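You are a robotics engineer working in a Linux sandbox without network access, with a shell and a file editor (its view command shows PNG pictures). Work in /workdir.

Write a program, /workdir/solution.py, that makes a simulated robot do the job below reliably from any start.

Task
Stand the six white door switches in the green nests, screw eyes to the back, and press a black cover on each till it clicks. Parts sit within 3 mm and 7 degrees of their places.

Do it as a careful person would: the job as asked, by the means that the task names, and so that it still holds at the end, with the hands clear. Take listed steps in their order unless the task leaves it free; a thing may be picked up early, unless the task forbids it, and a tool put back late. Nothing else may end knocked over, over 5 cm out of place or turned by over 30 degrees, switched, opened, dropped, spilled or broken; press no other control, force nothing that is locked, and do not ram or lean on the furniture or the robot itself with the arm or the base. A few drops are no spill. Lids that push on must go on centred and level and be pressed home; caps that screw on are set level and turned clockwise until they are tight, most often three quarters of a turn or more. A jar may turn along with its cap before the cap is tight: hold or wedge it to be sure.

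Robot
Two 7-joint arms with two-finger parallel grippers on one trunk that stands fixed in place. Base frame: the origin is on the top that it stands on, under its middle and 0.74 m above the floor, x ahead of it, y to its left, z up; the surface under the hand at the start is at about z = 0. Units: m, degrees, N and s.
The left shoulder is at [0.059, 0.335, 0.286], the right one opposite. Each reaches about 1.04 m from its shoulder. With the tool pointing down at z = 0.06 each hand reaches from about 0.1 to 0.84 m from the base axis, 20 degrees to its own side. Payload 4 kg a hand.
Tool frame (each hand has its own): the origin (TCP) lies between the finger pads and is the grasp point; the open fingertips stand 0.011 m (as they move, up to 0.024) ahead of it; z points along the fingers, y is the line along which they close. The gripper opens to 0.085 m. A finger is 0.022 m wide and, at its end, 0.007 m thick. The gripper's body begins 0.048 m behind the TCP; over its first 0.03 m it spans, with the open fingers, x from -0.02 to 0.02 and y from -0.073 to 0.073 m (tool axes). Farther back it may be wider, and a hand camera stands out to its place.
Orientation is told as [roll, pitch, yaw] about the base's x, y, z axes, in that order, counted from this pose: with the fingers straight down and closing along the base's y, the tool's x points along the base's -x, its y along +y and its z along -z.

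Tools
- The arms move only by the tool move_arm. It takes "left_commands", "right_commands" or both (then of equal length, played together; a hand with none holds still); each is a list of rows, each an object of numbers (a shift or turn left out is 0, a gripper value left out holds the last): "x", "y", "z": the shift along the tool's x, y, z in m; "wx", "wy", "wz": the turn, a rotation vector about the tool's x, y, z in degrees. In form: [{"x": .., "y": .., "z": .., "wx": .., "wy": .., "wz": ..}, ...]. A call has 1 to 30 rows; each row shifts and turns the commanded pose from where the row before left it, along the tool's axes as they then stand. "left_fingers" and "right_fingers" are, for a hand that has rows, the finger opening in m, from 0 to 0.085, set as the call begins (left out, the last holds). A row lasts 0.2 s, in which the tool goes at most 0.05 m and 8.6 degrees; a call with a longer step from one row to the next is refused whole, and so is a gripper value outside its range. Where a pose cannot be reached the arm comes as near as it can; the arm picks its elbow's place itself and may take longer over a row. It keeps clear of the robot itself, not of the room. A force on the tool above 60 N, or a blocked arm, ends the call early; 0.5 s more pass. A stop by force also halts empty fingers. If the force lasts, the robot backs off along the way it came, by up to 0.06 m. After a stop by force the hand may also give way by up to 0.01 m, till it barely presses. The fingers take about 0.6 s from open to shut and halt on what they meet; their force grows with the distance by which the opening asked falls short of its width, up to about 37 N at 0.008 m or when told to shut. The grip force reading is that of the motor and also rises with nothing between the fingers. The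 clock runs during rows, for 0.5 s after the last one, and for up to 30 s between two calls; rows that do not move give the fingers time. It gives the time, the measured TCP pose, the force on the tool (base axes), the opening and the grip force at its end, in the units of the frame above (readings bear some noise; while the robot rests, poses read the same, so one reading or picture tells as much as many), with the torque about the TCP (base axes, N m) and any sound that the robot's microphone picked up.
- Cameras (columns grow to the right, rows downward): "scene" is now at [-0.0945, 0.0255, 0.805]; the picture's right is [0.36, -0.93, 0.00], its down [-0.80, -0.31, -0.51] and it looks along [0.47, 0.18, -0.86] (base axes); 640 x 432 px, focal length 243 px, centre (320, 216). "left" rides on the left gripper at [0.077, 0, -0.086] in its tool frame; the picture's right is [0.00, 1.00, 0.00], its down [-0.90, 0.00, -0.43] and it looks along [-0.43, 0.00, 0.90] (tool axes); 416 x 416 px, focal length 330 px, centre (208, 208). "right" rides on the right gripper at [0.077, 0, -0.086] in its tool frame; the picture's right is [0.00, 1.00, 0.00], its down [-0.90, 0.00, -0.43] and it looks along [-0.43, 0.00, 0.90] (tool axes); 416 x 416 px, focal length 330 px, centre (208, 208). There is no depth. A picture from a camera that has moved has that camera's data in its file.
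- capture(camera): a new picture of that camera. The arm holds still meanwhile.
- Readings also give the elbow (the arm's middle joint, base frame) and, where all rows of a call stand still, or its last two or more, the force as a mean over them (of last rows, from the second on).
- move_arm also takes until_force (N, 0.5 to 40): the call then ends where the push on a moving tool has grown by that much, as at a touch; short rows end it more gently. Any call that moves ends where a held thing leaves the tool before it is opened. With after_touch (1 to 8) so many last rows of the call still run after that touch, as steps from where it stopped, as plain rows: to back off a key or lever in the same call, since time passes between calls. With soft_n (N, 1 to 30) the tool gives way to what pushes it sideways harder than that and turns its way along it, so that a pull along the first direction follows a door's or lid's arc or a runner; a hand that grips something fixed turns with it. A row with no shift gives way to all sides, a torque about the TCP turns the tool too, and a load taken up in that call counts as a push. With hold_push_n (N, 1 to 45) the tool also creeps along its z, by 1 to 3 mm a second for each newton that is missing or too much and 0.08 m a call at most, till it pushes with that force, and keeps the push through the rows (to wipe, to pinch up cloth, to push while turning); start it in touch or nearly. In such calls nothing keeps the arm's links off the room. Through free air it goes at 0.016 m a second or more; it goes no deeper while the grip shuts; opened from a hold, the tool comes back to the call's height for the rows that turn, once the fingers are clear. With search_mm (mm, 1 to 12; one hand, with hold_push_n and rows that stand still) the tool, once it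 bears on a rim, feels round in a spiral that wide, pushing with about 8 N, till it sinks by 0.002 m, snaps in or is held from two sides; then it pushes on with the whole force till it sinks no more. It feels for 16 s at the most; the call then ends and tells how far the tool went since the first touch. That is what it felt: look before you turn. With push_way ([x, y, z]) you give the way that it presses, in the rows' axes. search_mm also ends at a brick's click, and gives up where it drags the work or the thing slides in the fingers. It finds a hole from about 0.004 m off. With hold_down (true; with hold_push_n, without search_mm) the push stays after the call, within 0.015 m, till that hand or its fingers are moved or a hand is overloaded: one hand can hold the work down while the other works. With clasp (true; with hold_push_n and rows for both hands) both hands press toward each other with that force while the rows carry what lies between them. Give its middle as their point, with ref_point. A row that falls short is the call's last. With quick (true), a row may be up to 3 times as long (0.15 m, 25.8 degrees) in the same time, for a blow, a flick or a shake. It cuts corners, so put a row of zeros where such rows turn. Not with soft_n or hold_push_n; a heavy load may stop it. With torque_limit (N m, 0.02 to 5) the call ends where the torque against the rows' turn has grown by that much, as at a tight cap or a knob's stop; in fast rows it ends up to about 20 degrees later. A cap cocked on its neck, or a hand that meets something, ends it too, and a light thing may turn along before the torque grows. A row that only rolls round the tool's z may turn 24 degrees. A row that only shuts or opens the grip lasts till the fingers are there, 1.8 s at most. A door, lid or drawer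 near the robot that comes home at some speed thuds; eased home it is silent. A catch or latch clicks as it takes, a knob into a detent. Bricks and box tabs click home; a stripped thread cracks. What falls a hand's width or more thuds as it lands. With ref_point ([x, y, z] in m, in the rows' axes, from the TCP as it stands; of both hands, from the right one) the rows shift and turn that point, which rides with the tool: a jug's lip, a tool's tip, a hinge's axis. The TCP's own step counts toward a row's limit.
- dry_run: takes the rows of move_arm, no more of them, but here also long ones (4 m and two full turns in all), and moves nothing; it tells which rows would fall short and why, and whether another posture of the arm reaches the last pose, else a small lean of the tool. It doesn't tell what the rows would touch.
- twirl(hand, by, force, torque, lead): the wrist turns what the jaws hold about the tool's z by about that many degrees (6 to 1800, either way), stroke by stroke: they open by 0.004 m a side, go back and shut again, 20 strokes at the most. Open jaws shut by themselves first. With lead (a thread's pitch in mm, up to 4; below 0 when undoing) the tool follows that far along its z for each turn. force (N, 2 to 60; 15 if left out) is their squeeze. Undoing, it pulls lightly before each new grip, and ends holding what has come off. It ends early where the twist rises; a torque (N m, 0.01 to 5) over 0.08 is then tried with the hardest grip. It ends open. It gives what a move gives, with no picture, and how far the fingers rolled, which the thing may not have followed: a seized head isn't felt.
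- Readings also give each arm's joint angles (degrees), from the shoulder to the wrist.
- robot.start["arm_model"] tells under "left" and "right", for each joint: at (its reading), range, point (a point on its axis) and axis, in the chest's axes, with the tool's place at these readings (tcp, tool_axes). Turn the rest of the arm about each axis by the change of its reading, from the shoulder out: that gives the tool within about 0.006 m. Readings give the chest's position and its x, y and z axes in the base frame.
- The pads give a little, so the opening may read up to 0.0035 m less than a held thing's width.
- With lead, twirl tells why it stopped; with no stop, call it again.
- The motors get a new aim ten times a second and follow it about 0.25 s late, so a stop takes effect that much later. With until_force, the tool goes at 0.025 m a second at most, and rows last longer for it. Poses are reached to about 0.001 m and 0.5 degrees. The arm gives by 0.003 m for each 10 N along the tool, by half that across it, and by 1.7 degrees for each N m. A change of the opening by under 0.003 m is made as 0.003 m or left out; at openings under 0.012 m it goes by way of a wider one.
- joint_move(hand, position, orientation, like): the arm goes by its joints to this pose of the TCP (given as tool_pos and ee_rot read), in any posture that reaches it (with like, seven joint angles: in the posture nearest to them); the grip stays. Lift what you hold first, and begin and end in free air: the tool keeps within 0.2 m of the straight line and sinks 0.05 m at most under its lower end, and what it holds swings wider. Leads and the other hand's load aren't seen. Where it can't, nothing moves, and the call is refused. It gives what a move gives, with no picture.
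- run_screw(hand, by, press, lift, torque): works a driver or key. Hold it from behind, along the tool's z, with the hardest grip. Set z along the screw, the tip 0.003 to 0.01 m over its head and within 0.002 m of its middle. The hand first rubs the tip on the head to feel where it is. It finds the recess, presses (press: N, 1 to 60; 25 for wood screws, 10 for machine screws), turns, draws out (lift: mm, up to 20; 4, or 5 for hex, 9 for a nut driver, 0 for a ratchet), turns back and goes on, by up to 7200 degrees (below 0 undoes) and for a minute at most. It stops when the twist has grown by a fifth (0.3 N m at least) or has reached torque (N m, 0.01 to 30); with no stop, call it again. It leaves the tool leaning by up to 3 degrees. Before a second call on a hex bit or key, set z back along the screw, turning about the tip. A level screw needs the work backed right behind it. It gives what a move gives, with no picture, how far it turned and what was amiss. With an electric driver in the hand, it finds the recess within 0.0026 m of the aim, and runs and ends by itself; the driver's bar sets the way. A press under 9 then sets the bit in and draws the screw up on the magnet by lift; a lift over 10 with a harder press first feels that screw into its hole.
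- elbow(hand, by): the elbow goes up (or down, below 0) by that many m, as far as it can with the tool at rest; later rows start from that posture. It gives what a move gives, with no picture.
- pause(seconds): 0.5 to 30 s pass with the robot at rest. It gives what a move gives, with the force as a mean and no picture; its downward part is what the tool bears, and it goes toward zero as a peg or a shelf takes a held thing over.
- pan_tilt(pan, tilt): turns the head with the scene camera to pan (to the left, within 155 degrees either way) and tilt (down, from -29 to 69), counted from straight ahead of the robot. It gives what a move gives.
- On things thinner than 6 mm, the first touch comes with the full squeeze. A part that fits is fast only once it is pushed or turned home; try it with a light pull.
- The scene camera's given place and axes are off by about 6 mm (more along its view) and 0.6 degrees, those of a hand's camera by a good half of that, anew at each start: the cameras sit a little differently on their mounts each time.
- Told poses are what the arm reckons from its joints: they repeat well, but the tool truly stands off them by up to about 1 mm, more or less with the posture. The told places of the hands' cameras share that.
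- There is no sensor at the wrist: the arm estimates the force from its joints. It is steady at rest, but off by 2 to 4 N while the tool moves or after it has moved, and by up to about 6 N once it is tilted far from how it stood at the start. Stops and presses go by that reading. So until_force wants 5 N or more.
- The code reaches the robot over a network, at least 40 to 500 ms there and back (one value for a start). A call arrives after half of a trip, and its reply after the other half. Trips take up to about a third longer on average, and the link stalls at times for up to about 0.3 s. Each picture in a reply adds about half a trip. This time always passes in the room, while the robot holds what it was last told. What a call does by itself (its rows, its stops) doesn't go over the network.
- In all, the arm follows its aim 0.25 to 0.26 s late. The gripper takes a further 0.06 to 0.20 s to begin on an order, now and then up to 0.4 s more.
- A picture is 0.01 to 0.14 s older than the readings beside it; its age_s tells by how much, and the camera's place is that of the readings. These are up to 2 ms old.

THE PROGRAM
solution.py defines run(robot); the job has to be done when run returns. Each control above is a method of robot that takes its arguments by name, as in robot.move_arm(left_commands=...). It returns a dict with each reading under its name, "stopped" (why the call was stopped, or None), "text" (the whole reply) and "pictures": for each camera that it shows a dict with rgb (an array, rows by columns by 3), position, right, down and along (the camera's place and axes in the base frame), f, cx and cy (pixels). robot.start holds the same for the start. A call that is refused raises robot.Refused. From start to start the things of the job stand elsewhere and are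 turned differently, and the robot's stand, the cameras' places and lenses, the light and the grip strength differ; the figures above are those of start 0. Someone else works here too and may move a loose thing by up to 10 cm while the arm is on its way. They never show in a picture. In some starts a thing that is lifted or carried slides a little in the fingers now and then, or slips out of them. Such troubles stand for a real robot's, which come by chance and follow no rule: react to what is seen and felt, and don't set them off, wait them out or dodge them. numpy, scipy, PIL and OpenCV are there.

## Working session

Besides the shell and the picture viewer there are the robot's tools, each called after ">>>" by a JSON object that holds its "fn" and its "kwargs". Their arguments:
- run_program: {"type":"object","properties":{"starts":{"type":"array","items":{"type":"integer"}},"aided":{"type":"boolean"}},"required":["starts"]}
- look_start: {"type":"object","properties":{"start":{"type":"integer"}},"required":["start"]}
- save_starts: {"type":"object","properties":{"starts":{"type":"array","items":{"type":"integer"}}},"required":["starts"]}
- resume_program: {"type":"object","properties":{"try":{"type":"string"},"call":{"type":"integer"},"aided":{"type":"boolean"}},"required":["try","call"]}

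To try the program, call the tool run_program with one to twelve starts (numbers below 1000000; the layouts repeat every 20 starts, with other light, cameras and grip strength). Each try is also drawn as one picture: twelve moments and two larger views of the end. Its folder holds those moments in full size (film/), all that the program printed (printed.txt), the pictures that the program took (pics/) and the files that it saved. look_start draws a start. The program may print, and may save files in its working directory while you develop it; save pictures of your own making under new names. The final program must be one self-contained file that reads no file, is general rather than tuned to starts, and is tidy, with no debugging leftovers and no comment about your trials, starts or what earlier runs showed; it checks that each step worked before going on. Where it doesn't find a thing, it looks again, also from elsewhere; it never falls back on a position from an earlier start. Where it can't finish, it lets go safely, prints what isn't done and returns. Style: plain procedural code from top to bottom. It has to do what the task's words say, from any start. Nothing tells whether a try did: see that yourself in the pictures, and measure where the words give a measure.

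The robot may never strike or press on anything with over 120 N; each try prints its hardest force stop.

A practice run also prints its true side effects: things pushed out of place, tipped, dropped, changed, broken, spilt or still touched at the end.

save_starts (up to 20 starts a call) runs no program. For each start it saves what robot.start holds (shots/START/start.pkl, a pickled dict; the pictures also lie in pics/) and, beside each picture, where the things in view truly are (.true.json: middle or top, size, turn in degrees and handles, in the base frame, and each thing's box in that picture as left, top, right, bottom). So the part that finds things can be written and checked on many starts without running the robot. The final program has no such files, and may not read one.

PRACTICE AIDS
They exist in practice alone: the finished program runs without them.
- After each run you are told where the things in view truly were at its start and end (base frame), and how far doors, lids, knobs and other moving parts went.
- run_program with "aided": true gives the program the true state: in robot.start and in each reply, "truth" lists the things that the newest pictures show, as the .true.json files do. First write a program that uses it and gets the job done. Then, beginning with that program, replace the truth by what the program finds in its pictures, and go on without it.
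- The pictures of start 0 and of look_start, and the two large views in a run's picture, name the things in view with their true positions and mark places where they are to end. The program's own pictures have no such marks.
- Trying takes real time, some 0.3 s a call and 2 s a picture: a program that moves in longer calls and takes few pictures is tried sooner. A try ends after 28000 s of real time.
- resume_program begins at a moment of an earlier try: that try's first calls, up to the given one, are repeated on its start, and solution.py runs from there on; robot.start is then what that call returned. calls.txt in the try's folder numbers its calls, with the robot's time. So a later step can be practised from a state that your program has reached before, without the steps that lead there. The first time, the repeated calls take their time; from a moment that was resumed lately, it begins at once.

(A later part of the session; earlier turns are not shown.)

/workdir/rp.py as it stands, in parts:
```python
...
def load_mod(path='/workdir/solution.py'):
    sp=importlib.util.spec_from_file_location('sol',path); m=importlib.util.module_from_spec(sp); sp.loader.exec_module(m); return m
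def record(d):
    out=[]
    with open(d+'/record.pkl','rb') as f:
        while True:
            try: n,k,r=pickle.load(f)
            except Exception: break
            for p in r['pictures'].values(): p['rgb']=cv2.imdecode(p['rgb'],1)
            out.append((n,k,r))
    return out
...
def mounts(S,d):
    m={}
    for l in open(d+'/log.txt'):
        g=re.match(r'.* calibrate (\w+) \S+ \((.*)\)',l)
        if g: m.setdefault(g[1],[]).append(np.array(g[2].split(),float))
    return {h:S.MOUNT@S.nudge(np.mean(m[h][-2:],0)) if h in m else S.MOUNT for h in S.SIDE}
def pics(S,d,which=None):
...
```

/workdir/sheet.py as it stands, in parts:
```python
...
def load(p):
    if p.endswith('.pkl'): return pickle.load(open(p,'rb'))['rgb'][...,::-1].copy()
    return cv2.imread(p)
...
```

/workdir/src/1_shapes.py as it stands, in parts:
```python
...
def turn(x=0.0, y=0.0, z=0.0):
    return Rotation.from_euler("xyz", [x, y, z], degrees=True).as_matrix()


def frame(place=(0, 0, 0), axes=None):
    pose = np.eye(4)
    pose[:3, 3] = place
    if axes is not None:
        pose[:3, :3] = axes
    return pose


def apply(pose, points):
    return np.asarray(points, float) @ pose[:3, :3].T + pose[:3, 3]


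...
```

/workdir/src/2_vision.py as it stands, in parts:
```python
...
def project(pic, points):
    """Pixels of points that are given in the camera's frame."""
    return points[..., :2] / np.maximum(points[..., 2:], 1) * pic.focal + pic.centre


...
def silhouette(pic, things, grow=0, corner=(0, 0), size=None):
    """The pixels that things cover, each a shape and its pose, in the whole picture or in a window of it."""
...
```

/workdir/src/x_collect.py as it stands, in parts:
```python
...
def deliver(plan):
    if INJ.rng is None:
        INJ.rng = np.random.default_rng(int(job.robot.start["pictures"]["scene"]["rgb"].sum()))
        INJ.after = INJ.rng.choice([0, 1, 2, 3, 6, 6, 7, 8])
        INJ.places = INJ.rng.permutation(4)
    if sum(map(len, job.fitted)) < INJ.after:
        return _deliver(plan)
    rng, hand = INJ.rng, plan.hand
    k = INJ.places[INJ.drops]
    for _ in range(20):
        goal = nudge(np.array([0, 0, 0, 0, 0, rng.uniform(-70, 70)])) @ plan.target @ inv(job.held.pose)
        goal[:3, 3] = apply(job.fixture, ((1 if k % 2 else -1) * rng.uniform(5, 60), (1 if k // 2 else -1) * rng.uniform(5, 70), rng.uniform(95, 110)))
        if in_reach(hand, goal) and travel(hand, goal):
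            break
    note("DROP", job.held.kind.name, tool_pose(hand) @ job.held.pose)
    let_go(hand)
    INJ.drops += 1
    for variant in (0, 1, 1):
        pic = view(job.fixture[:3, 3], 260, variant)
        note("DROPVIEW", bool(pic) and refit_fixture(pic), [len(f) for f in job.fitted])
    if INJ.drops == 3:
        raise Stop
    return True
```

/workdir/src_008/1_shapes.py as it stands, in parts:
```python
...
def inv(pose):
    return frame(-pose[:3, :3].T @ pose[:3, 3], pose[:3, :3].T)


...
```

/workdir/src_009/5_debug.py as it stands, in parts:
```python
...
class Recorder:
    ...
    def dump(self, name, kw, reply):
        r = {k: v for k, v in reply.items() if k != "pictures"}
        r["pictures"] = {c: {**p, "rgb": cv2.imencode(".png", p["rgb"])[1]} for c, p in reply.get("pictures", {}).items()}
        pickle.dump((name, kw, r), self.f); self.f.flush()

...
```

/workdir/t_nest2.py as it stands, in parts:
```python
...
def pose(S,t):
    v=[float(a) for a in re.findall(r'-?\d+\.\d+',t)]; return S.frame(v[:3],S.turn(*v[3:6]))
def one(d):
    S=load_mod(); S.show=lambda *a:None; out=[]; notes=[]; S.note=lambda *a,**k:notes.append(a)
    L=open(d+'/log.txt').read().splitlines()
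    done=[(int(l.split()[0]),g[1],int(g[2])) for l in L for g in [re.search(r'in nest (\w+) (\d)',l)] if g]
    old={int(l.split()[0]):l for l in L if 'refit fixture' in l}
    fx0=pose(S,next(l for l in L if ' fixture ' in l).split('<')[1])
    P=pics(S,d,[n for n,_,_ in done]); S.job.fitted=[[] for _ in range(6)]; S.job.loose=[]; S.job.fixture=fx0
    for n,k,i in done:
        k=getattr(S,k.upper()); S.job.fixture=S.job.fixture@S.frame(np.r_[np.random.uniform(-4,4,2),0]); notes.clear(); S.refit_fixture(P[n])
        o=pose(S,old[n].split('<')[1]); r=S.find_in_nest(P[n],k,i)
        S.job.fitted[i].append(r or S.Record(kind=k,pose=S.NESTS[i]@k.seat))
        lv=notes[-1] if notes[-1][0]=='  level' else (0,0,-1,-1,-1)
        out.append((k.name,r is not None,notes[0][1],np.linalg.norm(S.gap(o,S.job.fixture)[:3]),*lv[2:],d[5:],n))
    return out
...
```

>>> {"fn": "run_program", "kwargs": {"starts": [100,102,105,107,109,111,114,117], "aided": true}}

```text
start 100: the program ran to its end; ended at 232 s after 148 calls; force stops 0; side effects: none; picture: runs/010_start100/film.png
truly, at the start (base frame, m): white door switch middle [0.242, -0.011, 0.008], turned 13.0 degrees; white door switch middle [0.242, -0.076, 0.008], turned 1.0 degrees; white door switch middle [0.322, -0.013, 0.008], turned -20.0 degrees; white door switch middle [0.322, -0.076, 0.008], turned -4.0 degrees; white door switch middle [0.402, -0.013, 0.008], turned -20.0 degrees; white door switch middle [0.402, -0.076, 0.008], turned 7.0 degrees; black switch cover middle [0.402, 0.386, 0.008], turned -137.0 degrees; black switch cover middle [0.221, 0.388, 0.008], turned 145.0 degrees; black switch cover middle [0.321, 0.422, 0.008], turned 117.0 degrees; black switch cover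 middle [0.381, 0.287, 0.008], turned 33.0 degrees; black switch cover middle [0.211, 0.242, 0.008], turned -86.0 degrees; black switch cover middle [0.149, 0.305, 0.008], turned 71.0 degrees; fifth switch plunger middle [0.405, -0.014, 0.031], slid to 0.0 (shut 0.0, open 0.008); third switch plunger middle [0.325, -0.014, 0.031], slid to 0.0 (shut 0.0, open 0.008); sixth switch plunger middle [0.406, -0.075, 0.031], slid to 0.0 (shut 0.0, open 0.008); fourth switch plunger middle [0.326, -0.076, 0.031], slid to 0.0 (shut 0.0, open 0.008)
truly, at the end (base frame, m): white door switch middle [0.339, 0.288, 0.008], turned -5.0 degrees; white door switch middle [0.28, 0.078, 0.033], turned -124.0 degrees; white door switch middle [0.363, 0.076, 0.024], turned 0.0 degrees; white door switch middle [0.392, -0.027, 0.008], turned 31.0 degrees; white door switch middle [0.363, 0.184, 0.024], turned 0.0 degrees; white door switch middle [0.363, 0.13, 0.024], turned 0.0 degrees; black switch cover middle [0.402, 0.386, 0.008], turned -137.0 degrees; black switch cover middle [0.221, 0.388, 0.008], turned 145.0 degrees; black switch cover middle [0.321, 0.422, 0.008], turned 117.0 degrees; black switch cover middle [0.383, 0.287, 0.008], turned 34.0 degrees; black switch cover middle [0.211, 0.242, 0.008], turned -86.0 degrees; black switch cover middle [0.149, 0.305, 0.008], turned 71.0 degrees; sixth switch plunger middle [0.349, 0.13, 0.044], slid to 0.0 (shut 0.0, open 0.008); second switch plunger middle [0.304, 0.078, 0.038], slid to 0.0 (shut 0.0, open 0.008); third switch plunger middle [0.349, 0.076, 0.044], slid to 0.0 (shut 0.0, open 0.008); fifth switch plunger middle [0.35, 0.185, 0.044], slid to 0.0 (shut 0.0, open 0.008)
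truly, parts that move: fifth switch plunger slides from 0 (shut) to 8 (open) mm: 0 at the start, 0 to 0 on the way, 0 at the end; third switch plunger slides from 0 (shut) to 8 (open) mm: 0 at the start, 0 to 0 on the way, 0 at the end; sixth switch plunger slides from 0 (shut) to 8 (open) mm: 0 at the start, 0 to 0 on the way, 0 at the end; fourth switch plunger slides from 0 (shut) to 8 (open) mm: 0 at the start, 0 to 0 on the way, 0 at the end; first cover tip slides from 0 (shut) to 4 (open) mm: 0 at the start, 0 to 0 on the way, 0 at the end; third cover tip slides from 0 (shut) to 4 (open) mm: 0 at the start, 0 to 0 on the way, 0 at the end; fourth cover tip slides from 0 (shut) to 4 (open) mm: 0 at the start, 0 to 0 on the way, 0 at the end; fifth cover tip slides from 0 (shut) to 4 (open) mm: 0 at the start, 0 to 0 on the way, 0 at the end
stopped early

start 102: the program ran to its end; ended at 359 s after 219 calls; force stops 0; side effects: none; picture: runs/010_start102/film.png
truly, at the start (base frame, m): white door switch middle [0.242, 0.089, 0.008], turned 13.0 degrees; white door switch middle [0.242, 0.024, 0.008], turned 1.0 degrees; white door switch middle [0.322, 0.087, 0.008], turned -20.0 degrees; white door switch middle [0.322, 0.024, 0.008], turned -4.0 degrees; white door switch middle [0.402, 0.087, 0.008], turned -20.0 degrees; white door switch middle [0.402, 0.024, 0.008], turned 7.0 degrees; black switch cover middle [0.169, 0.223, 0.008], turned 145.0 degrees; black switch cover middle [0.378, 0.465, 0.008], turned -55.0 degrees; black switch cover middle [0.198, 0.346, 0.008], turned 37.0 degrees; black switch cover middle [0.329, 0.401, 0.008], turned 167.0 degrees; black switch cover middle [0.279, 0.484, 0.008],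 turned 29.0 degrees; sixth switch plunger middle [0.406, 0.025, 0.031], slid to 0.0 (shut 0.0, open 0.008); fourth switch plunger middle [0.326, 0.024, 0.031], slid to 0.0 (shut 0.0, open 0.008); fifth switch plunger middle [0.405, 0.086, 0.031], slid to 0.0 (shut 0.0, open 0.008); third switch plunger middle [0.325, 0.086, 0.031], slid to 0.0 (shut 0.0, open 0.008); steel spring middle [0.333, -0.105, 0.007], turned -90.0 degrees
truly, at the end (base frame, m): white door switch middle [0.289, 0.285, 0.024], turned 1.0 degrees; white door switch middle [0.289, 0.176, 0.024], turned 1.0 degrees; white door switch middle [0.363, 0.23, 0.024], turned 1.0 degrees; white door switch middle [0.289, 0.23, 0.024], turned 0.0 degrees; white door switch middle [0.363, 0.284, 0.024], turned 0.0 degrees; white door switch middle [0.363, 0.177, 0.024], turned 0.0 degrees; black switch cover middle [0.169, 0.223, 0.008], turned 145.0 degrees; black switch cover middle [0.331, 0.257, 0.025], turned -53.0 degrees; black switch cover middle [0.198, 0.346, 0.008], turned 37.0 degrees; black switch cover middle [0.219, 0.24, 0.008], turned 70.0 degrees; black switch cover middle [0.311, 0.27, 0.035], turned 44.0 degrees; fourth switch plunger middle [0.276, 0.23, 0.044], slid to 0.0 (shut 0.0, open 0.008); third switch plunger middle [0.349, 0.23, 0.044], slid to 0.0 (shut 0.0, open 0.008); first switch plunger middle [0.275, 0.285, 0.044], slid to 0.0 (shut 0.0, open 0.008); second switch plunger middle [0.275, 0.176, 0.044], slid to 0.0 (shut 0.0, open 0.008); sixth switch plunger middle [0.349, 0.177, 0.044], slid to 0.0 (shut 0.0, open 0.008)
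truly, parts that move: sixth switch plunger slides from 0 (shut) to 8 (open) mm: 0 at the start, 0 to 0 on the way, 0 at the end; fourth switch plunger slides from 0 (shut) to 8 (open) mm: 0 at the start, 0 to 0 on the way, 0 at the end; fifth switch plunger slides from 0 (shut) to 8 (open) mm: 0 at the start, 0 to 0 on the way, 0 at the end; third switch plunger slides from 0 (shut) to 8 (open) mm: 0 at the start, 0 to 0 on the way, 0 at the end; second cover tip slides from 0 (shut) to 4 (open) mm: 0 at the start, 0 to 0.1 on the way, 0.1 at the end; third cover tip slides from 0 (shut) to 4 (open) mm: 0 at the start, 0 to 0 on the way, 0 at the end; fourth cover tip slides from 0 (shut) to 4 (open) mm: 0 at the start, 0 to 0 on the way, 0 at the end; sixth cover tip slides from 0 (shut) to 4 (open) mm: 0 at the start, 0 to 0 on the way, 0 at the end
stopped early

start 105: the program ran to its end; ended at 206 s after 133 calls; force stops 0; side effects: none; picture: runs/010_start105/film.png
truly, at the start (base frame, m): white door switch middle [0.242, -0.011, 0.008], turned 13.0 degrees; white door switch middle [0.242, -0.076, 0.008], turned 1.0 degrees; white door switch middle [0.322, -0.013, 0.008], turned -20.0 degrees; white door switch middle [0.322, -0.076, 0.008], turned -4.0 degrees; white door switch middle [0.402, -0.013, 0.008], turned -20.0 degrees; white door switch middle [0.402, -0.076, 0.008], turned 7.0 degrees; black switch cover middle [0.286, 0.334, 0.008], turned 71.0 degrees; black switch cover middle [0.163, 0.014, 0.008], turned 44.0 degrees; black switch cover middle [0.203, 0.424, 0.008], turned 133.0 degrees; black switch cover middle [0.152, 0.34, 0.008], turned -144.0 degrees; black switch cover middle [0.15, 0.09,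 0.008], turned -92.0 degrees; black switch cover middle [0.393, 0.336, 0.008], turned 123.0 degrees; fifth switch plunger middle [0.405, -0.014, 0.031], slid to 0.0 (shut 0.0, open 0.008); third switch plunger middle [0.325, -0.014, 0.031], slid to 0.0 (shut 0.0, open 0.008); leaflet middle [0.466, 0.76, 0.133], turned -90.0 degrees; sixth switch plunger middle [0.406, -0.075, 0.031], slid to 0.0 (shut 0.0, open 0.008)
truly, at the end (base frame, m): white door switch middle [0.292, 0.102, 0.018], turned 10.0 degrees; white door switch middle [0.242, -0.076, 0.008], turned 1.0 degrees; white door switch middle [0.298, 0.003, 0.02], turned -123.0 degrees; white door switch middle [0.345, 0.148, 0.018], turned -94.0 degrees; white door switch middle [0.362, 0.13, 0.024], turned 0.0 degrees; white door switch middle [0.363, 0.076, 0.024], turned 0.0 degrees; black switch cover middle [0.286, 0.334, 0.008], turned 71.0 degrees; black switch cover middle [0.163, 0.014, 0.008], turned 44.0 degrees; black switch cover middle [0.203, 0.424, 0.008], turned 133.0 degrees; black switch cover middle [0.152, 0.34, 0.008], turned -144.0 degrees; black switch cover middle [0.15, 0.09, 0.008], turned -92.0 degrees; black switch cover middle [0.393, 0.336, 0.008], turned 123.0 degrees; first switch plunger middle [0.296, 0.102, 0.041], slid to 0.0 (shut 0.0, open 0.008); fifth switch plunger middle [0.349, 0.13, 0.044], slid to 0.0 (shut 0.0, open 0.008); sixth switch plunger middle [0.35, 0.076, 0.044], slid to 0.0 (shut 0.0, open 0.008); fourth switch plunger middle [0.327, 0.163, 0.02], slid to 0.0 (shut 0.0, open 0.008)
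truly, parts that move: fifth switch plunger slides from 0 (shut) to 8 (open) mm: 0 at the start, 0 to 0 on the way, 0 at the end; third switch plunger slides from 0 (shut) to 8 (open) mm: 0 at the start, 0 to 0.1 on the way, 0.1 at the end; sixth switch plunger slides from 0 (shut) to 8 (open) mm: 0 at the start, 0 to 0 on the way, 0 at the end; first cover tip slides from 0 (shut) to 4 (open) mm: 0 at the start, 0 to 0 on the way, 0 at the end; sixth cover tip slides from 0 (shut) to 4 (open) mm: 0 at the start, 0 to 0 on the way, 0 at the end; fifth cover tip slides from 0 (shut) to 4 (open) mm: 0 at the start, 0 to 0 on the way, 0 at the end; second cover tip slides from 0 (shut) to 4 (open) mm: 0 at the start, 0 to 0 on the way, 0 at the end; second switch plunger slides from 0 (shut) to 8 (open) mm: 0 at the start, 0 to 0 on the way, 0 at the end
stopped early

start 107: the program ran to its end; ended at 176 s after 112 calls; force stops 0; side effects: none; picture: runs/010_start107/film.png
truly, at the start (base frame, m): white door switch middle [0.192, -0.061, 0.008], turned 13.0 degrees; white door switch middle [0.192, -0.126, 0.008], turned 1.0 degrees; white door switch middle [0.272, -0.063, 0.008], turned -20.0 degrees; white door switch middle [0.272, -0.126, 0.008], turned -4.0 degrees; white door switch middle [0.352, -0.063, 0.008], turned -20.0 degrees; white door switch middle [0.352, -0.126, 0.008], turned 7.0 degrees; black switch cover middle [0.28, 0.205, 0.008], turned 105.0 degrees; black switch cover middle [0.173, 0.174, 0.008], turned -109.0 degrees; black switch cover middle [-0.001, 0.218, 0.008], turned 144.0 degrees; black switch cover middle [0.13, 0.091, 0.008], turned -106.0 degrees; black switch cover middle [0.293, 0.326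, 0.008], turned 122.0 degrees; black switch cover middle [0.109, 0.188, 0.008], turned 177.0 degrees; sixth switch plunger middle [0.356, -0.125, 0.031], slid to 0.0 (shut 0.0, open 0.008); fifth switch plunger middle [0.355, -0.064, 0.031], slid to 0.0 (shut 0.0, open 0.008); leaflet middle [0.541, 0.142, 0.133], turned -78.0 degrees; yellow slider middle [0.338, -0.29, 0.008], turned -100.0 degrees
truly, at the end (base frame, m): white door switch middle [0.321, 0.194, 0.008], turned -74.0 degrees; white door switch middle [0.192, -0.126, 0.008], turned 1.0 degrees; white door switch middle [0.264, 0.101, 0.02], turned -11.0 degrees; white door switch middle [0.272, -0.126, 0.008], turned -4.0 degrees; white door switch middle [0.312, 0.134, 0.024], turned 0.0 degrees; white door switch middle [0.211, 0.056, 0.018], turned 22.0 degrees; black switch cover middle [0.28, 0.205, 0.008], turned 105.0 degrees; black switch cover middle [0.173, 0.174, 0.008], turned -109.0 degrees; black switch cover middle [-0.001, 0.218, 0.008], turned 144.0 degrees; black switch cover middle [0.13, 0.091, 0.008], turned -106.0 degrees; black switch cover middle [0.293, 0.326, 0.008], turned 122.0 degrees; black switch cover middle [0.109, 0.188, 0.008], turned 177.0 degrees; third switch plunger middle [0.257, 0.087, 0.038], slid to 0.0 (shut 0.0, open 0.008); fifth switch plunger middle [0.299, 0.134, 0.044], slid to 0.0 (shut 0.0, open 0.008); sixth switch plunger middle [0.205, 0.033, 0.02], slid to 0.0 (shut 0.0, open 0.008); first cover tip middle [0.284, 0.191, 0.018], slid to 0.0 (shut 0.0, open 0.004)
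truly, parts that move: sixth switch plunger slides from 0 (shut) to 8 (open) mm: 0 at the start, 0 to 0 on the way, 0 at the end; fifth switch plunger slides from 0 (shut) to 8 (open) mm: 0 at the start, 0 to 0 on the way, 0 at the end; fifth cover tip slides from 0 (shut) to 4 (open) mm: 0 at the start, 0 to 0 on the way, 0 at the end; first cover tip slides from 0 (shut) to 4 (open) mm: 0 at the start, 0 to 0 on the way, 0 at the end; second cover tip slides from 0 (shut) to 4 (open) mm: 0 at the start, 0 to 0 on the way, 0 at the end; fourth cover tip slides from 0 (shut) to 4 (open) mm: 0 at the start, 0 to 0 on the way, 0 at the end; sixth cover tip slides from 0 (shut) to 4 (open) mm: 0 at the start, 0 to 0 on the way, 0 at the end; third switch plunger slides from 0 (shut) to 8 (open) mm: 0 at the start, 0 to 0 on the way, 0 at the end
stopped early

start 109: the program ran to its end; ended at 318 s after 219 calls; force stops 0; side effects: none; picture: runs/010_start109/film.png
truly, at the start (base frame, m): white door switch middle [0.242, -0.061, 0.008], turned 13.0 degrees; white door switch middle [0.242, -0.126, 0.008], turned 1.0 degrees; white door switch middle [0.322, -0.063, 0.008], turned -20.0 degrees; white door switch middle [0.322, -0.126, 0.008], turned -4.0 degrees; white door switch middle [0.402, -0.063, 0.008], turned -20.0 degrees; white door switch middle [0.402, -0.126, 0.008], turned 7.0 degrees; black switch cover middle [0.217, 0.011, 0.008], turned 68.0 degrees; black switch cover middle [0.297, 0.261, 0.008], turned 0.0 degrees; black switch cover middle [0.137, 0.029, 0.008], turned 120.0 degrees; black switch cover middle [0.166, 0.158, 0.008], turned -64.0 degrees; black switch cover middle [0.126, 0.253, 0.008], turned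 -43.0 degrees; black switch cover middle [0.212, 0.09, 0.008], turned 175.0 degrees; sixth switch plunger middle [0.406, -0.125, 0.031], slid to 0.0 (shut 0.0, open 0.008); leaflet middle [0.537, -0.43, 0.133], turned -90.0 degrees; yellow slider middle [0.388, -0.29, 0.008], turned -100.0 degrees; fifth switch plunger middle [0.405, -0.064, 0.031], slid to 0.0 (shut 0.0, open 0.008)
truly, at the end (base frame, m): white door switch middle [0.289, 0.026, 0.024], turned 0.0 degrees; white door switch middle [0.289, 0.134, 0.024], turned 1.0 degrees; white door switch middle [0.362, 0.026, 0.024], turned 0.0 degrees; white door switch middle [0.289, 0.08, 0.024], turned 0.0 degrees; white door switch middle [0.363, 0.134, 0.024], turned 0.0 degrees; white door switch middle [0.363, 0.08, 0.024], turned 0.0 degrees; black switch cover middle [0.217, 0.011, 0.008], turned 68.0 degrees; black switch cover middle [0.231, 0.077, 0.014], turned 70.0 degrees; black switch cover middle [0.137, 0.029, 0.008], turned 120.0 degrees; black switch cover middle [0.345, 0.108, 0.018], turned 5.0 degrees; black switch cover middle [0.31, 0.21, 0.008], turned -1.0 degrees; black switch cover middle [0.212, 0.09, 0.008], turned 175.0 degrees; sixth switch plunger middle [0.349, 0.08, 0.044], slid to 0.0 (shut 0.0, open 0.008); fourth switch plunger middle [0.275, 0.08, 0.044], slid to 0.0 (shut 0.0, open 0.008); fifth switch plunger middle [0.349, 0.134, 0.044], slid to 0.0 (shut 0.0, open 0.008); second switch plunger middle [0.275, 0.134, 0.044], slid to 0.0 (shut 0.0, open 0.008)
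truly, parts that move: sixth switch plunger slides from 0 (shut) to 8 (open) mm: 0 at the start, 0 to 0 on the way, 0 at the end; fifth switch plunger slides from 0 (shut) to 8 (open) mm: 0 at the start, 0 to 0 on the way, 0 at the end; second cover tip slides from 0 (shut) to 4 (open) mm: 0 at the start, 0 to 0.1 on the way, 0.1 at the end; fourth cover tip slides from 0 (shut) to 4 (open) mm: 0 at the start, 0 to 0 on the way, 0 at the end; sixth cover tip slides from 0 (shut) to 4 (open) mm: 0 at the start, 0 to 0 on the way, 0 at the end; fifth cover tip slides from 0 (shut) to 4 (open) mm: 0 at the start, 0 to 0 on the way, 0 at the end; second switch plunger slides from 0 (shut) to 8 (open) mm: 0 at the start, 0 to 0 on the way, 0 at the end; first switch plunger slides from 0 (shut) to 8 (open) mm: 0 at the start, 0 to 0 on the way, 0 at the end
stopped early

start 111: the program ran to its end; ended at 208 s after 133 calls; force stops 0; side effects: none; picture: runs/010_start111/film.png
truly, at the start (base frame, m): white door switch middle [0.242, -0.011, 0.008], turned 13.0 degrees; white door switch middle [0.242, -0.076, 0.008], turned 1.0 degrees; white door switch middle [0.322, -0.013, 0.008], turned -20.0 degrees; white door switch middle [0.322, -0.076, 0.008], turned -4.0 degrees; white door switch middle [0.402, -0.013, 0.008], turned -20.0 degrees; white door switch middle [0.402, -0.076, 0.008], turned 7.0 degrees; black switch cover middle [0.381, 0.391, 0.008], turned -171.0 degrees; black switch cover middle [0.366, 0.278, 0.008], turned -1.0 degrees; black switch cover middle [0.536, 0.383, 0.008], turned -130.0 degrees; black switch cover middle [0.277, 0.283, 0.008], turned 171.0 degrees; black switch cover middle [0.288, 0.396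, 0.008], turned 157.0 degrees; black switch cover middle [0.215, 0.106, 0.008], turned 111.0 degrees; fifth switch plunger middle [0.405, -0.014, 0.031], slid to 0.0 (shut 0.0, open 0.008); third switch plunger middle [0.325, -0.014, 0.031], slid to 0.0 (shut 0.0, open 0.008); leaflet middle [0.568, 0.082, 0.133], turned -87.0 degrees; sixth switch plunger middle [0.406, -0.075, 0.031], slid to 0.0 (shut 0.0, open 0.008)
truly, at the end (base frame, m): white door switch middle [0.188, 0.02, 0.008], turned -73.0 degrees; white door switch middle [0.242, -0.076, 0.008], turned 1.0 degrees; white door switch middle [0.357, 0.265, 0.016], turned 5.0 degrees; white door switch middle [0.413, 0.082, 0.02], turned 155.0 degrees; white door switch middle [0.363, 0.129, 0.024], turned -1.0 degrees; white door switch middle [0.363, 0.076, 0.024], turned -1.0 degrees; black switch cover middle [0.381, 0.391, 0.008], turned -171.0 degrees; black switch cover middle [0.367, 0.28, 0.008], turned -1.0 degrees; black switch cover middle [0.536, 0.383, 0.008], turned -130.0 degrees; black switch cover middle [0.277, 0.283, 0.008], turned 171.0 degrees; black switch cover middle [0.288, 0.396, 0.008], turned 157.0 degrees; black switch cover middle [0.215, 0.106, 0.008], turned 111.0 degrees; fifth switch plunger middle [0.35, 0.13, 0.044], slid to 0.0 (shut 0.0, open 0.008); sixth switch plunger middle [0.349, 0.076, 0.044], slid to 0.0 (shut 0.0, open 0.008); sixth cover tip middle [0.22, 0.093, 0.018], slid to 0.0 (shut 0.0, open 0.004); third switch plunger middle [0.344, 0.248, 0.005], slid to 0.0001 (shut 0.0, open 0.008)
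truly, parts that move: fifth switch plunger slides from 0 (shut) to 8 (open) mm: 0 at the start, 0 to 0 on the way, 0 at the end; third switch plunger slides from 0 (shut) to 8 (open) mm: 0 at the start, 0 to 0.1 on the way, 0.1 at the end; sixth switch plunger slides from 0 (shut) to 8 (open) mm: 0 at the start, 0 to 0 on the way, 0 at the end; first cover tip slides from 0 (shut) to 4 (open) mm: 0 at the start, 0 to 0 on the way, 0 at the end; third cover tip slides from 0 (shut) to 4 (open) mm: 0 at the start, 0 to 0 on the way, 0 at the end; fifth cover tip slides from 0 (shut) to 4 (open) mm: 0 at the start, 0 to 0 on the way, 0 at the end; sixth cover tip slides from 0 (shut) to 4 (open) mm: 0 at the start, 0 to 0 on the way, 0 at the end; second switch plunger slides from 0 (shut) to 8 (open) mm: 0 at the start, 0 to 0 on the way, 0 at the end
stopped early

start 114: the program ran to its end; ended at 387 s after 273 calls; force stops 0; side effects: none; picture: runs/010_start114/film.png
truly, at the start (base frame, m): white door switch middle [0.242, -0.061, 0.008], turned 13.0 degrees; white door switch middle [0.242, -0.126, 0.008], turned 1.0 degrees; white door switch middle [0.322, -0.063, 0.008], turned -20.0 degrees; white door switch middle [0.322, -0.126, 0.008], turned -4.0 degrees; white door switch middle [0.402, -0.063, 0.008], turned -20.0 degrees; white door switch middle [0.402, -0.126, 0.008], turned 7.0 degrees; black switch cover middle [0.318, 0.255, 0.008], turned 121.0 degrees; black switch cover middle [0.185, 0.182, 0.008], turned -37.0 degrees; black switch cover middle [0.418, 0.181, 0.008], turned -65.0 degrees; black switch cover middle [0.404, 0.339, 0.008], turned 103.0 degrees; black switch cover middle [0.424, 0.107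, 0.008], turned -91.0 degrees; black switch cover middle [0.188, 0.034, 0.008], turned -71.0 degrees; fifth switch plunger middle [0.405, -0.064, 0.031], slid to 0.0 (shut 0.0, open 0.008); third switch plunger middle [0.325, -0.064, 0.031], slid to 0.0 (shut 0.0, open 0.008); sixth switch plunger middle [0.406, -0.125, 0.031], slid to 0.0 (shut 0.0, open 0.008); fourth switch plunger middle [0.326, -0.126, 0.031], slid to 0.0 (shut 0.0, open 0.008)
truly, at the end (base frame, m): white door switch middle [0.288, 0.026, 0.024], turned 1.0 degrees; white door switch middle [0.289, 0.134, 0.024], turned 1.0 degrees; white door switch middle [0.363, 0.027, 0.024], turned 0.0 degrees; white door switch middle [0.289, 0.079, 0.024], turned -3.0 degrees; white door switch middle [0.363, 0.134, 0.024], turned 0.0 degrees; white door switch middle [0.363, 0.08, 0.024], turned 0.0 degrees; black switch cover middle [0.363, 0.08, 0.041], turned 0.0 degrees; black switch cover middle [0.291, 0.196, 0.008], turned 30.0 degrees; black switch cover middle [0.325, 0.097, 0.023], turned 69.0 degrees; black switch cover middle [0.363, 0.134, 0.041], turned 0.0 degrees; black switch cover middle [0.424, 0.107, 0.008], turned -91.0 degrees; black switch cover middle [0.409, -0.041, 0.01], turned -60.0 degrees; first cover tip middle [0.35, 0.08, 0.051], slid to 0.0 (shut 0.0, open 0.004); fourth cover tip middle [0.349, 0.134, 0.051], slid to 0.0 (shut 0.0, open 0.004); fourth switch plunger middle [0.275, 0.08, 0.044], slid to 0.0 (shut 0.0, open 0.008); third switch plunger middle [0.349, 0.027, 0.044], slid to 0.0 (shut 0.0, open 0.008)
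truly, parts that move: fifth switch plunger slides from 0 (shut) to 8 (open) mm: 0 at the start, 0 to 0 on the way, 0 at the end; third switch plunger slides from 0 (shut) to 8 (open) mm: 0 at the start, 0 to 0 on the way, 0 at the end; sixth switch plunger slides from 0 (shut) to 8 (open) mm: 0 at the start, 0 to 0 on the way, 0 at the end; fourth switch plunger slides from 0 (shut) to 8 (open) mm: 0 at the start, 0 to 0 on the way, 0 at the end; fourth cover tip slides from 0 (shut) to 4 (open) mm: 0 at the start, 0 to 0 on the way, 0 at the end; third cover tip slides from 0 (shut) to 4 (open) mm: 0 at the start, 0 to 0 on the way, 0 at the end; fifth cover tip slides from 0 (shut) to 4 (open) mm: 0 at the start, 0 to 0 on the way, 0 at the end; second cover tip slides from 0 (shut) to 4 (open) mm: 0 at the start, 0 to 0.1 on the way, 0.1 at the end
stopped early

start 117: the program ran to its end; ended at 250 s after 147 calls; force stops 0; side effects: none; picture: runs/010_start117/film.png
truly, at the start (base frame, m): white door switch middle [0.192, -0.011, 0.008], turned 13.0 degrees; white door switch middle [0.192, -0.076, 0.008], turned 1.0 degrees; white door switch middle [0.272, -0.013, 0.008], turned -20.0 degrees; white door switch middle [0.272, -0.076, 0.008], turned -4.0 degrees; white door switch middle [0.352, -0.013, 0.008], turned -20.0 degrees; white door switch middle [0.352, -0.076, 0.008], turned 7.0 degrees; black switch cover middle [0.159, 0.357, 0.008], turned -66.0 degrees; black switch cover middle [0.215, 0.262, 0.008], turned 136.0 degrees; black switch cover middle [0.129, 0.13, 0.008], turned -154.0 degrees; black switch cover middle [0.098, 0.206, 0.008], turned -7.0 degrees; black switch cover middle [0.321, 0.277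, 0.008], turned -15.0 degrees; black switch cover middle [0.37, 0.413, 0.008], turned -131.0 degrees; leaflet middle [0.493, 0.073, 0.133], turned -90.0 degrees; fifth switch plunger middle [0.355, -0.014, 0.031], slid to 0.0 (shut 0.0, open 0.008); third switch plunger middle [0.275, -0.014, 0.031], slid to 0.0 (shut 0.0, open 0.008); sixth switch plunger middle [0.356, -0.075, 0.031], slid to 0.0 (shut 0.0, open 0.008)
truly, at the end (base frame, m): white door switch middle [0.243, 0.162, 0.02], turned 28.0 degrees; white door switch middle [0.192, -0.076, 0.008], turned 1.0 degrees; white door switch middle [0.274, 0.083, 0.018], turned 96.0 degrees; white door switch middle [0.367, 0.124, 0.008], turned -158.0 degrees; white door switch middle [0.313, 0.076, 0.024], turned 0.0 degrees; white door switch middle [0.312, 0.185, 0.024], turned 0.0 degrees; black switch cover middle [0.159, 0.357, 0.008], turned -66.0 degrees; black switch cover middle [0.215, 0.262, 0.008], turned 136.0 degrees; black switch cover middle [0.129, 0.13, 0.008], turned -154.0 degrees; black switch cover middle [0.098, 0.206, 0.008], turned -7.0 degrees; black switch cover middle [0.321, 0.277, 0.008], turned -15.0 degrees; black switch cover middle [0.37, 0.413, 0.008], turned -131.0 degrees; first switch plunger middle [0.244, 0.144, 0.035], slid to 0.0 (shut 0.0, open 0.008); third switch plunger middle [0.274, 0.086, 0.041], slid to 0.0 (shut 0.0, open 0.008); sixth switch plunger middle [0.299, 0.185, 0.044], slid to 0.0 (shut 0.0, open 0.008); fifth switch plunger middle [0.299, 0.077, 0.044], slid to 0.0 (shut 0.0, open 0.008)
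truly, parts that move: fifth switch plunger slides from 0 (shut) to 8 (open) mm: 0 at the start, 0 to 0 on the way, 0 at the end; third switch plunger slides from 0 (shut) to 8 (open) mm: 0 at the start, 0 to 0 on the way, 0 at the end; sixth switch plunger slides from 0 (shut) to 8 (open) mm: 0 at the start, 0 to 0 on the way, 0 at the end; sixth cover tip slides from 0 (shut) to 4 (open) mm: 0 at the start, 0 to 0 on the way, 0 at the end; fifth cover tip slides from 0 (shut) to 4 (open) mm: 0 at the start, 0 to 0 on the way, 0 at the end; second cover tip slides from 0 (shut) to 4 (open) mm: 0 at the start, 0 to 0 on the way, 0 at the end; third cover tip slides from 0 (shut) to 4 (open) mm: 0 at the start, 0 to 0 on the way, 0 at the end; fourth cover tip slides from 0 (shut) to 4 (open) mm: 0 at the start, 0 to 0 on the way, 0 at the end
stopped early
```

```bash
cd /workdir && cat > t_drops.py <<'E'
from rp import *
import glob
S=load_mod(); ims=[]; out=[]
def pose(t):
    v=[float(a) for a in re.findall(r'-?\d+\.\d+',t)]; return S.frame(v[:3],S.turn(*v[3:6]))
for d in sorted(glob.glob('runs/010_*')):
    L=open(d+'/log.txt').read().splitlines(); rec=record(d)
    V=[(int(l.split()[0]),[int(x) for x in re.findall(r'\d',l.split('[')[1])]) for l in L if 'DROPVIEW' in l]
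    fx={int(l.split()[0]):pose(l.split('<')[1]) for l in L if 'refit fixture' in l}
    out.append((d,V,fx))
    p=list(rec[V[-3][0]][2]['pictures'].values())[0]['rgb'][...,::-1]
    p=(255*(p/255.)**0.75).astype(np.uint8)
    im=cv2.resize(p[48:368,48:368],None,fx=1.6,fy=1.6,interpolation=cv2.INTER_CUBIC); cv2.putText(im,d[-3:],(3,15),0,0.6,(0,0,255),2); ims.append(im)
print([t for t in rec[V[-1][0]][2].get('truth',[])][:2] if isinstance(rec[V[-1][0]][2].get('truth'),list) else str(rec[V[-1][0]][2].get('truth'))[:900])
pickle.dump(out,open('/tmp/drops.pkl','wb'))
cv2.imwrite('v/a.png',np.vstack([np.hstack(ims[:3]),np.hstack(ims[3:6]),np.hstack(ims[6:]+[0*ims[0]])]))
E
python3 t_drops.py
```

```text
[{'name': 'white door switch', 'centre': [0.243, 0.162, 0.02], 'size': [0.045, 0.018, 0.028], 'yaw': 28.0, 'tilt': 63, 'foot_top_z': [-0.004, 0.043]}, {'name': 'white door switch', 'centre': [0.192, -0.076, 0.008], 'size': [0.045, 0.018, 0.028], 'yaw': 1.0, 'tilt': 43, 'foot_top_z': [-0.018, 0.033]}]
```

View /workdir/v/a.png

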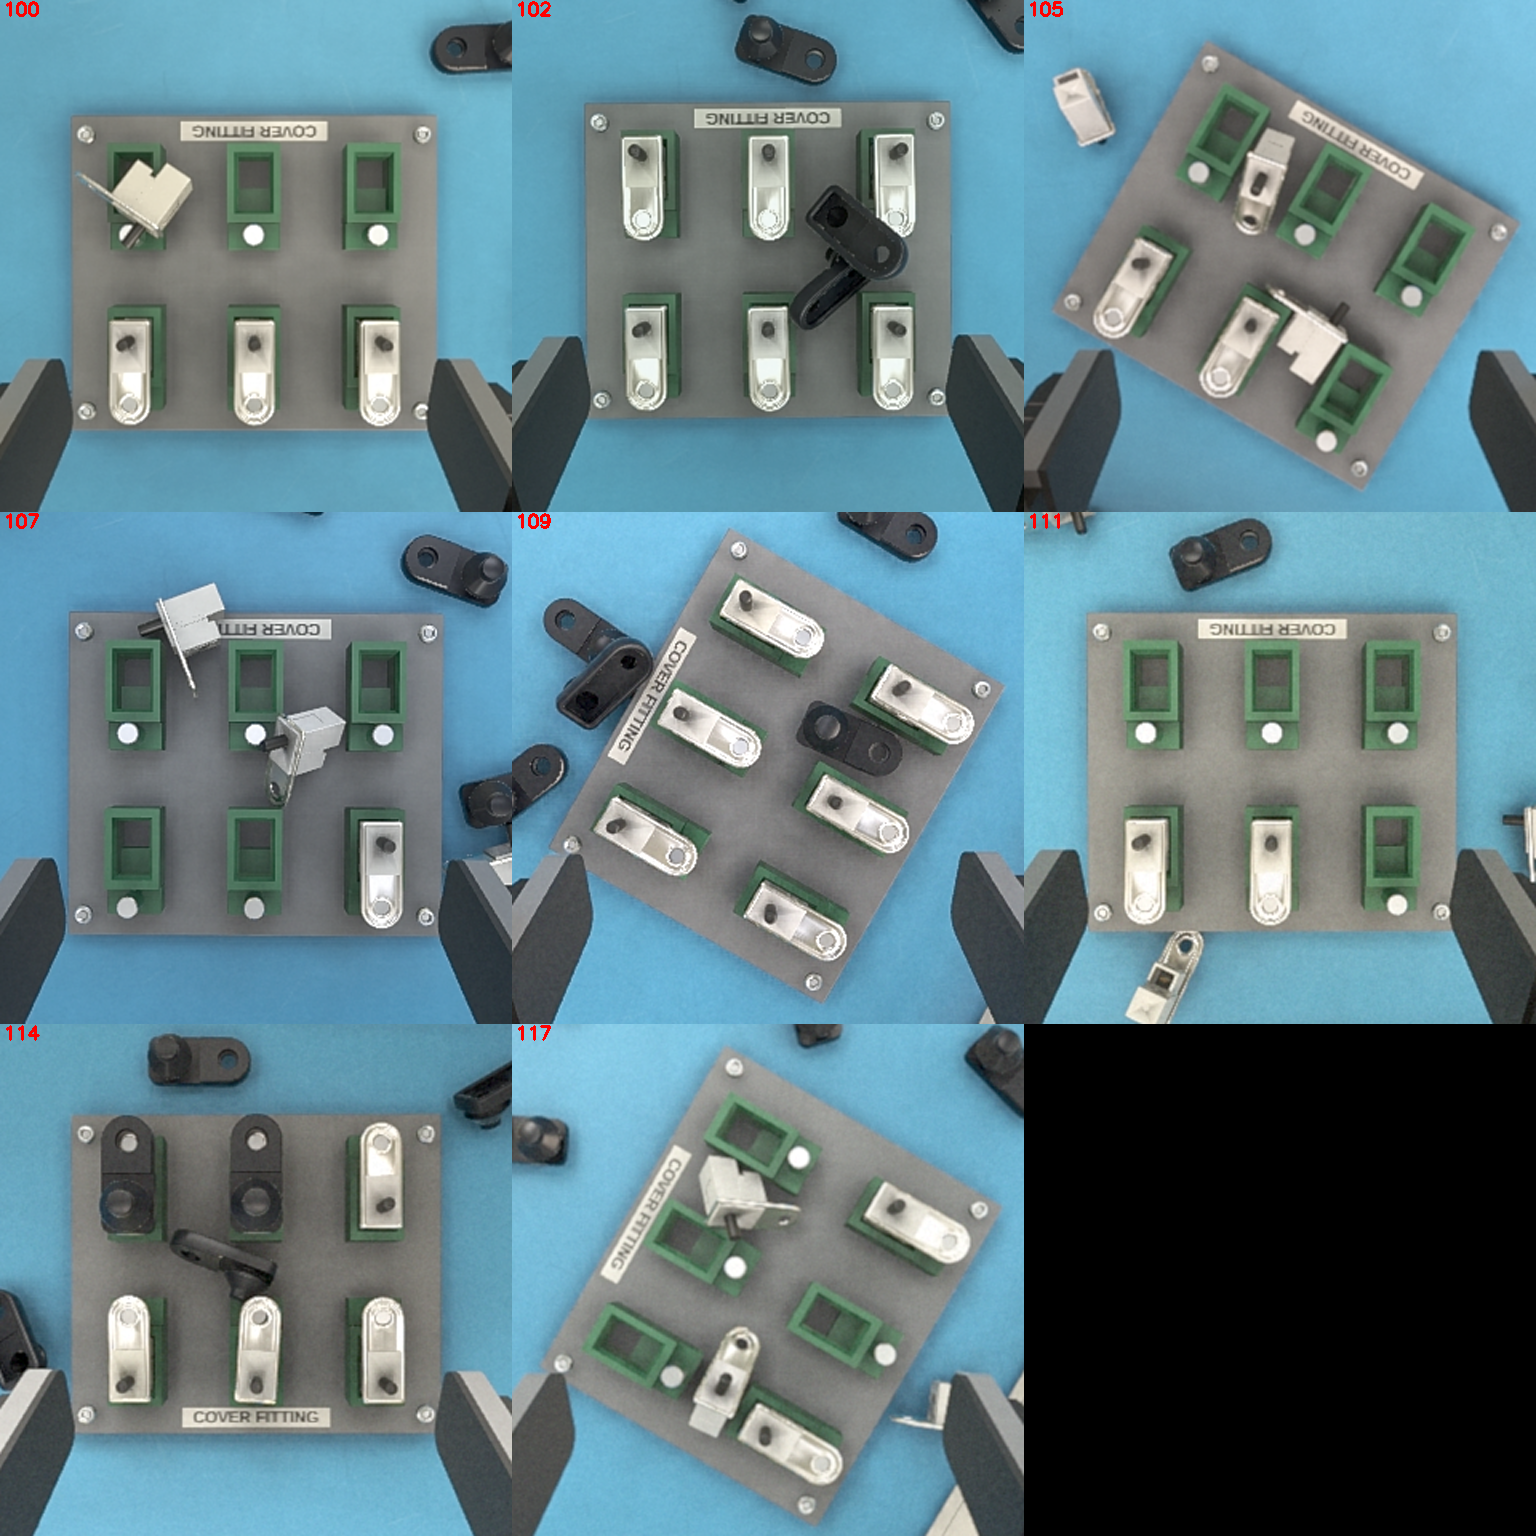

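```bash
cd /workdir && cat > t_ev.py <<'E'
from rp import *
S=load_mod(); D=pickle.load(open('/tmp/drops.pkl','rb')); ims=[]
for d,V,fx in D:
    n,lv=V[-3]; p=pics(S,d,[n])[n]; F=fx[n]
    # rectified plate at z=10
    g=np.stack(np.meshgrid(np.arange(-100,100,.25),np.arange(-90,90,.25)),-1)
    P=np.stack([-g[...,1],-g[...,0],np.full(g.shape[:2],10.)],-1)
    px=S.project(p,S.apply(S.inv(p.camera)@F,P)).astype(np.float32)
    im=cv2.remap(p.rgb,px[...,0],px[...,1],cv2.INTER_CUBIC); ims.append(im)
    m=S.silhouette(p,[(S.FIXTURE,F)])&~p.greens
    print(d[-3:],np.percentile(p.rgb[m,0],[5,15,25,50,75,90]).round(),np.median(p.rgb[m],0).round())
m=np.median(ims,0); r=m[...,0]
lab=r[620:700,200:600]>170; ys,xs=np.nonzero(lab); print('label x',90-(620+ys.max()+.5)/4,90-(620+ys.min()-.5)/4,'y',100-(200+xs.max()+.5)/4,100-(200+xs.min()-.5)/4)
cv2.imwrite('v/a.png',np.clip(m[...,::-1],0,255).astype(np.uint8))
E
python3 t_ev.py
```

```text
100 [ 82.  96. 103. 116. 140. 232.] [116. 116. 109.]
102 [ 28.  71.  85. 102. 125. 212.] [102. 110. 105.]
105 [ 57.  87.  97. 111. 129. 202.] [111. 108. 104.]
107 [ 50.  73.  83.  97. 110. 178.] [ 97. 102. 106.]
109 [ 51.  81.  91. 106. 133. 215.] [106. 106. 106.]
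111 [ 85. 105. 115. 127. 140. 210.] [127. 125. 115.]
114 [ 42.  64.  82. 103. 126. 218.] [103. 103.  97.]
117 [ 66.  89.  97. 111. 133. 205.] [111. 113. 110.]
label x -68.875 -64.875 y -35.375 35.375
```

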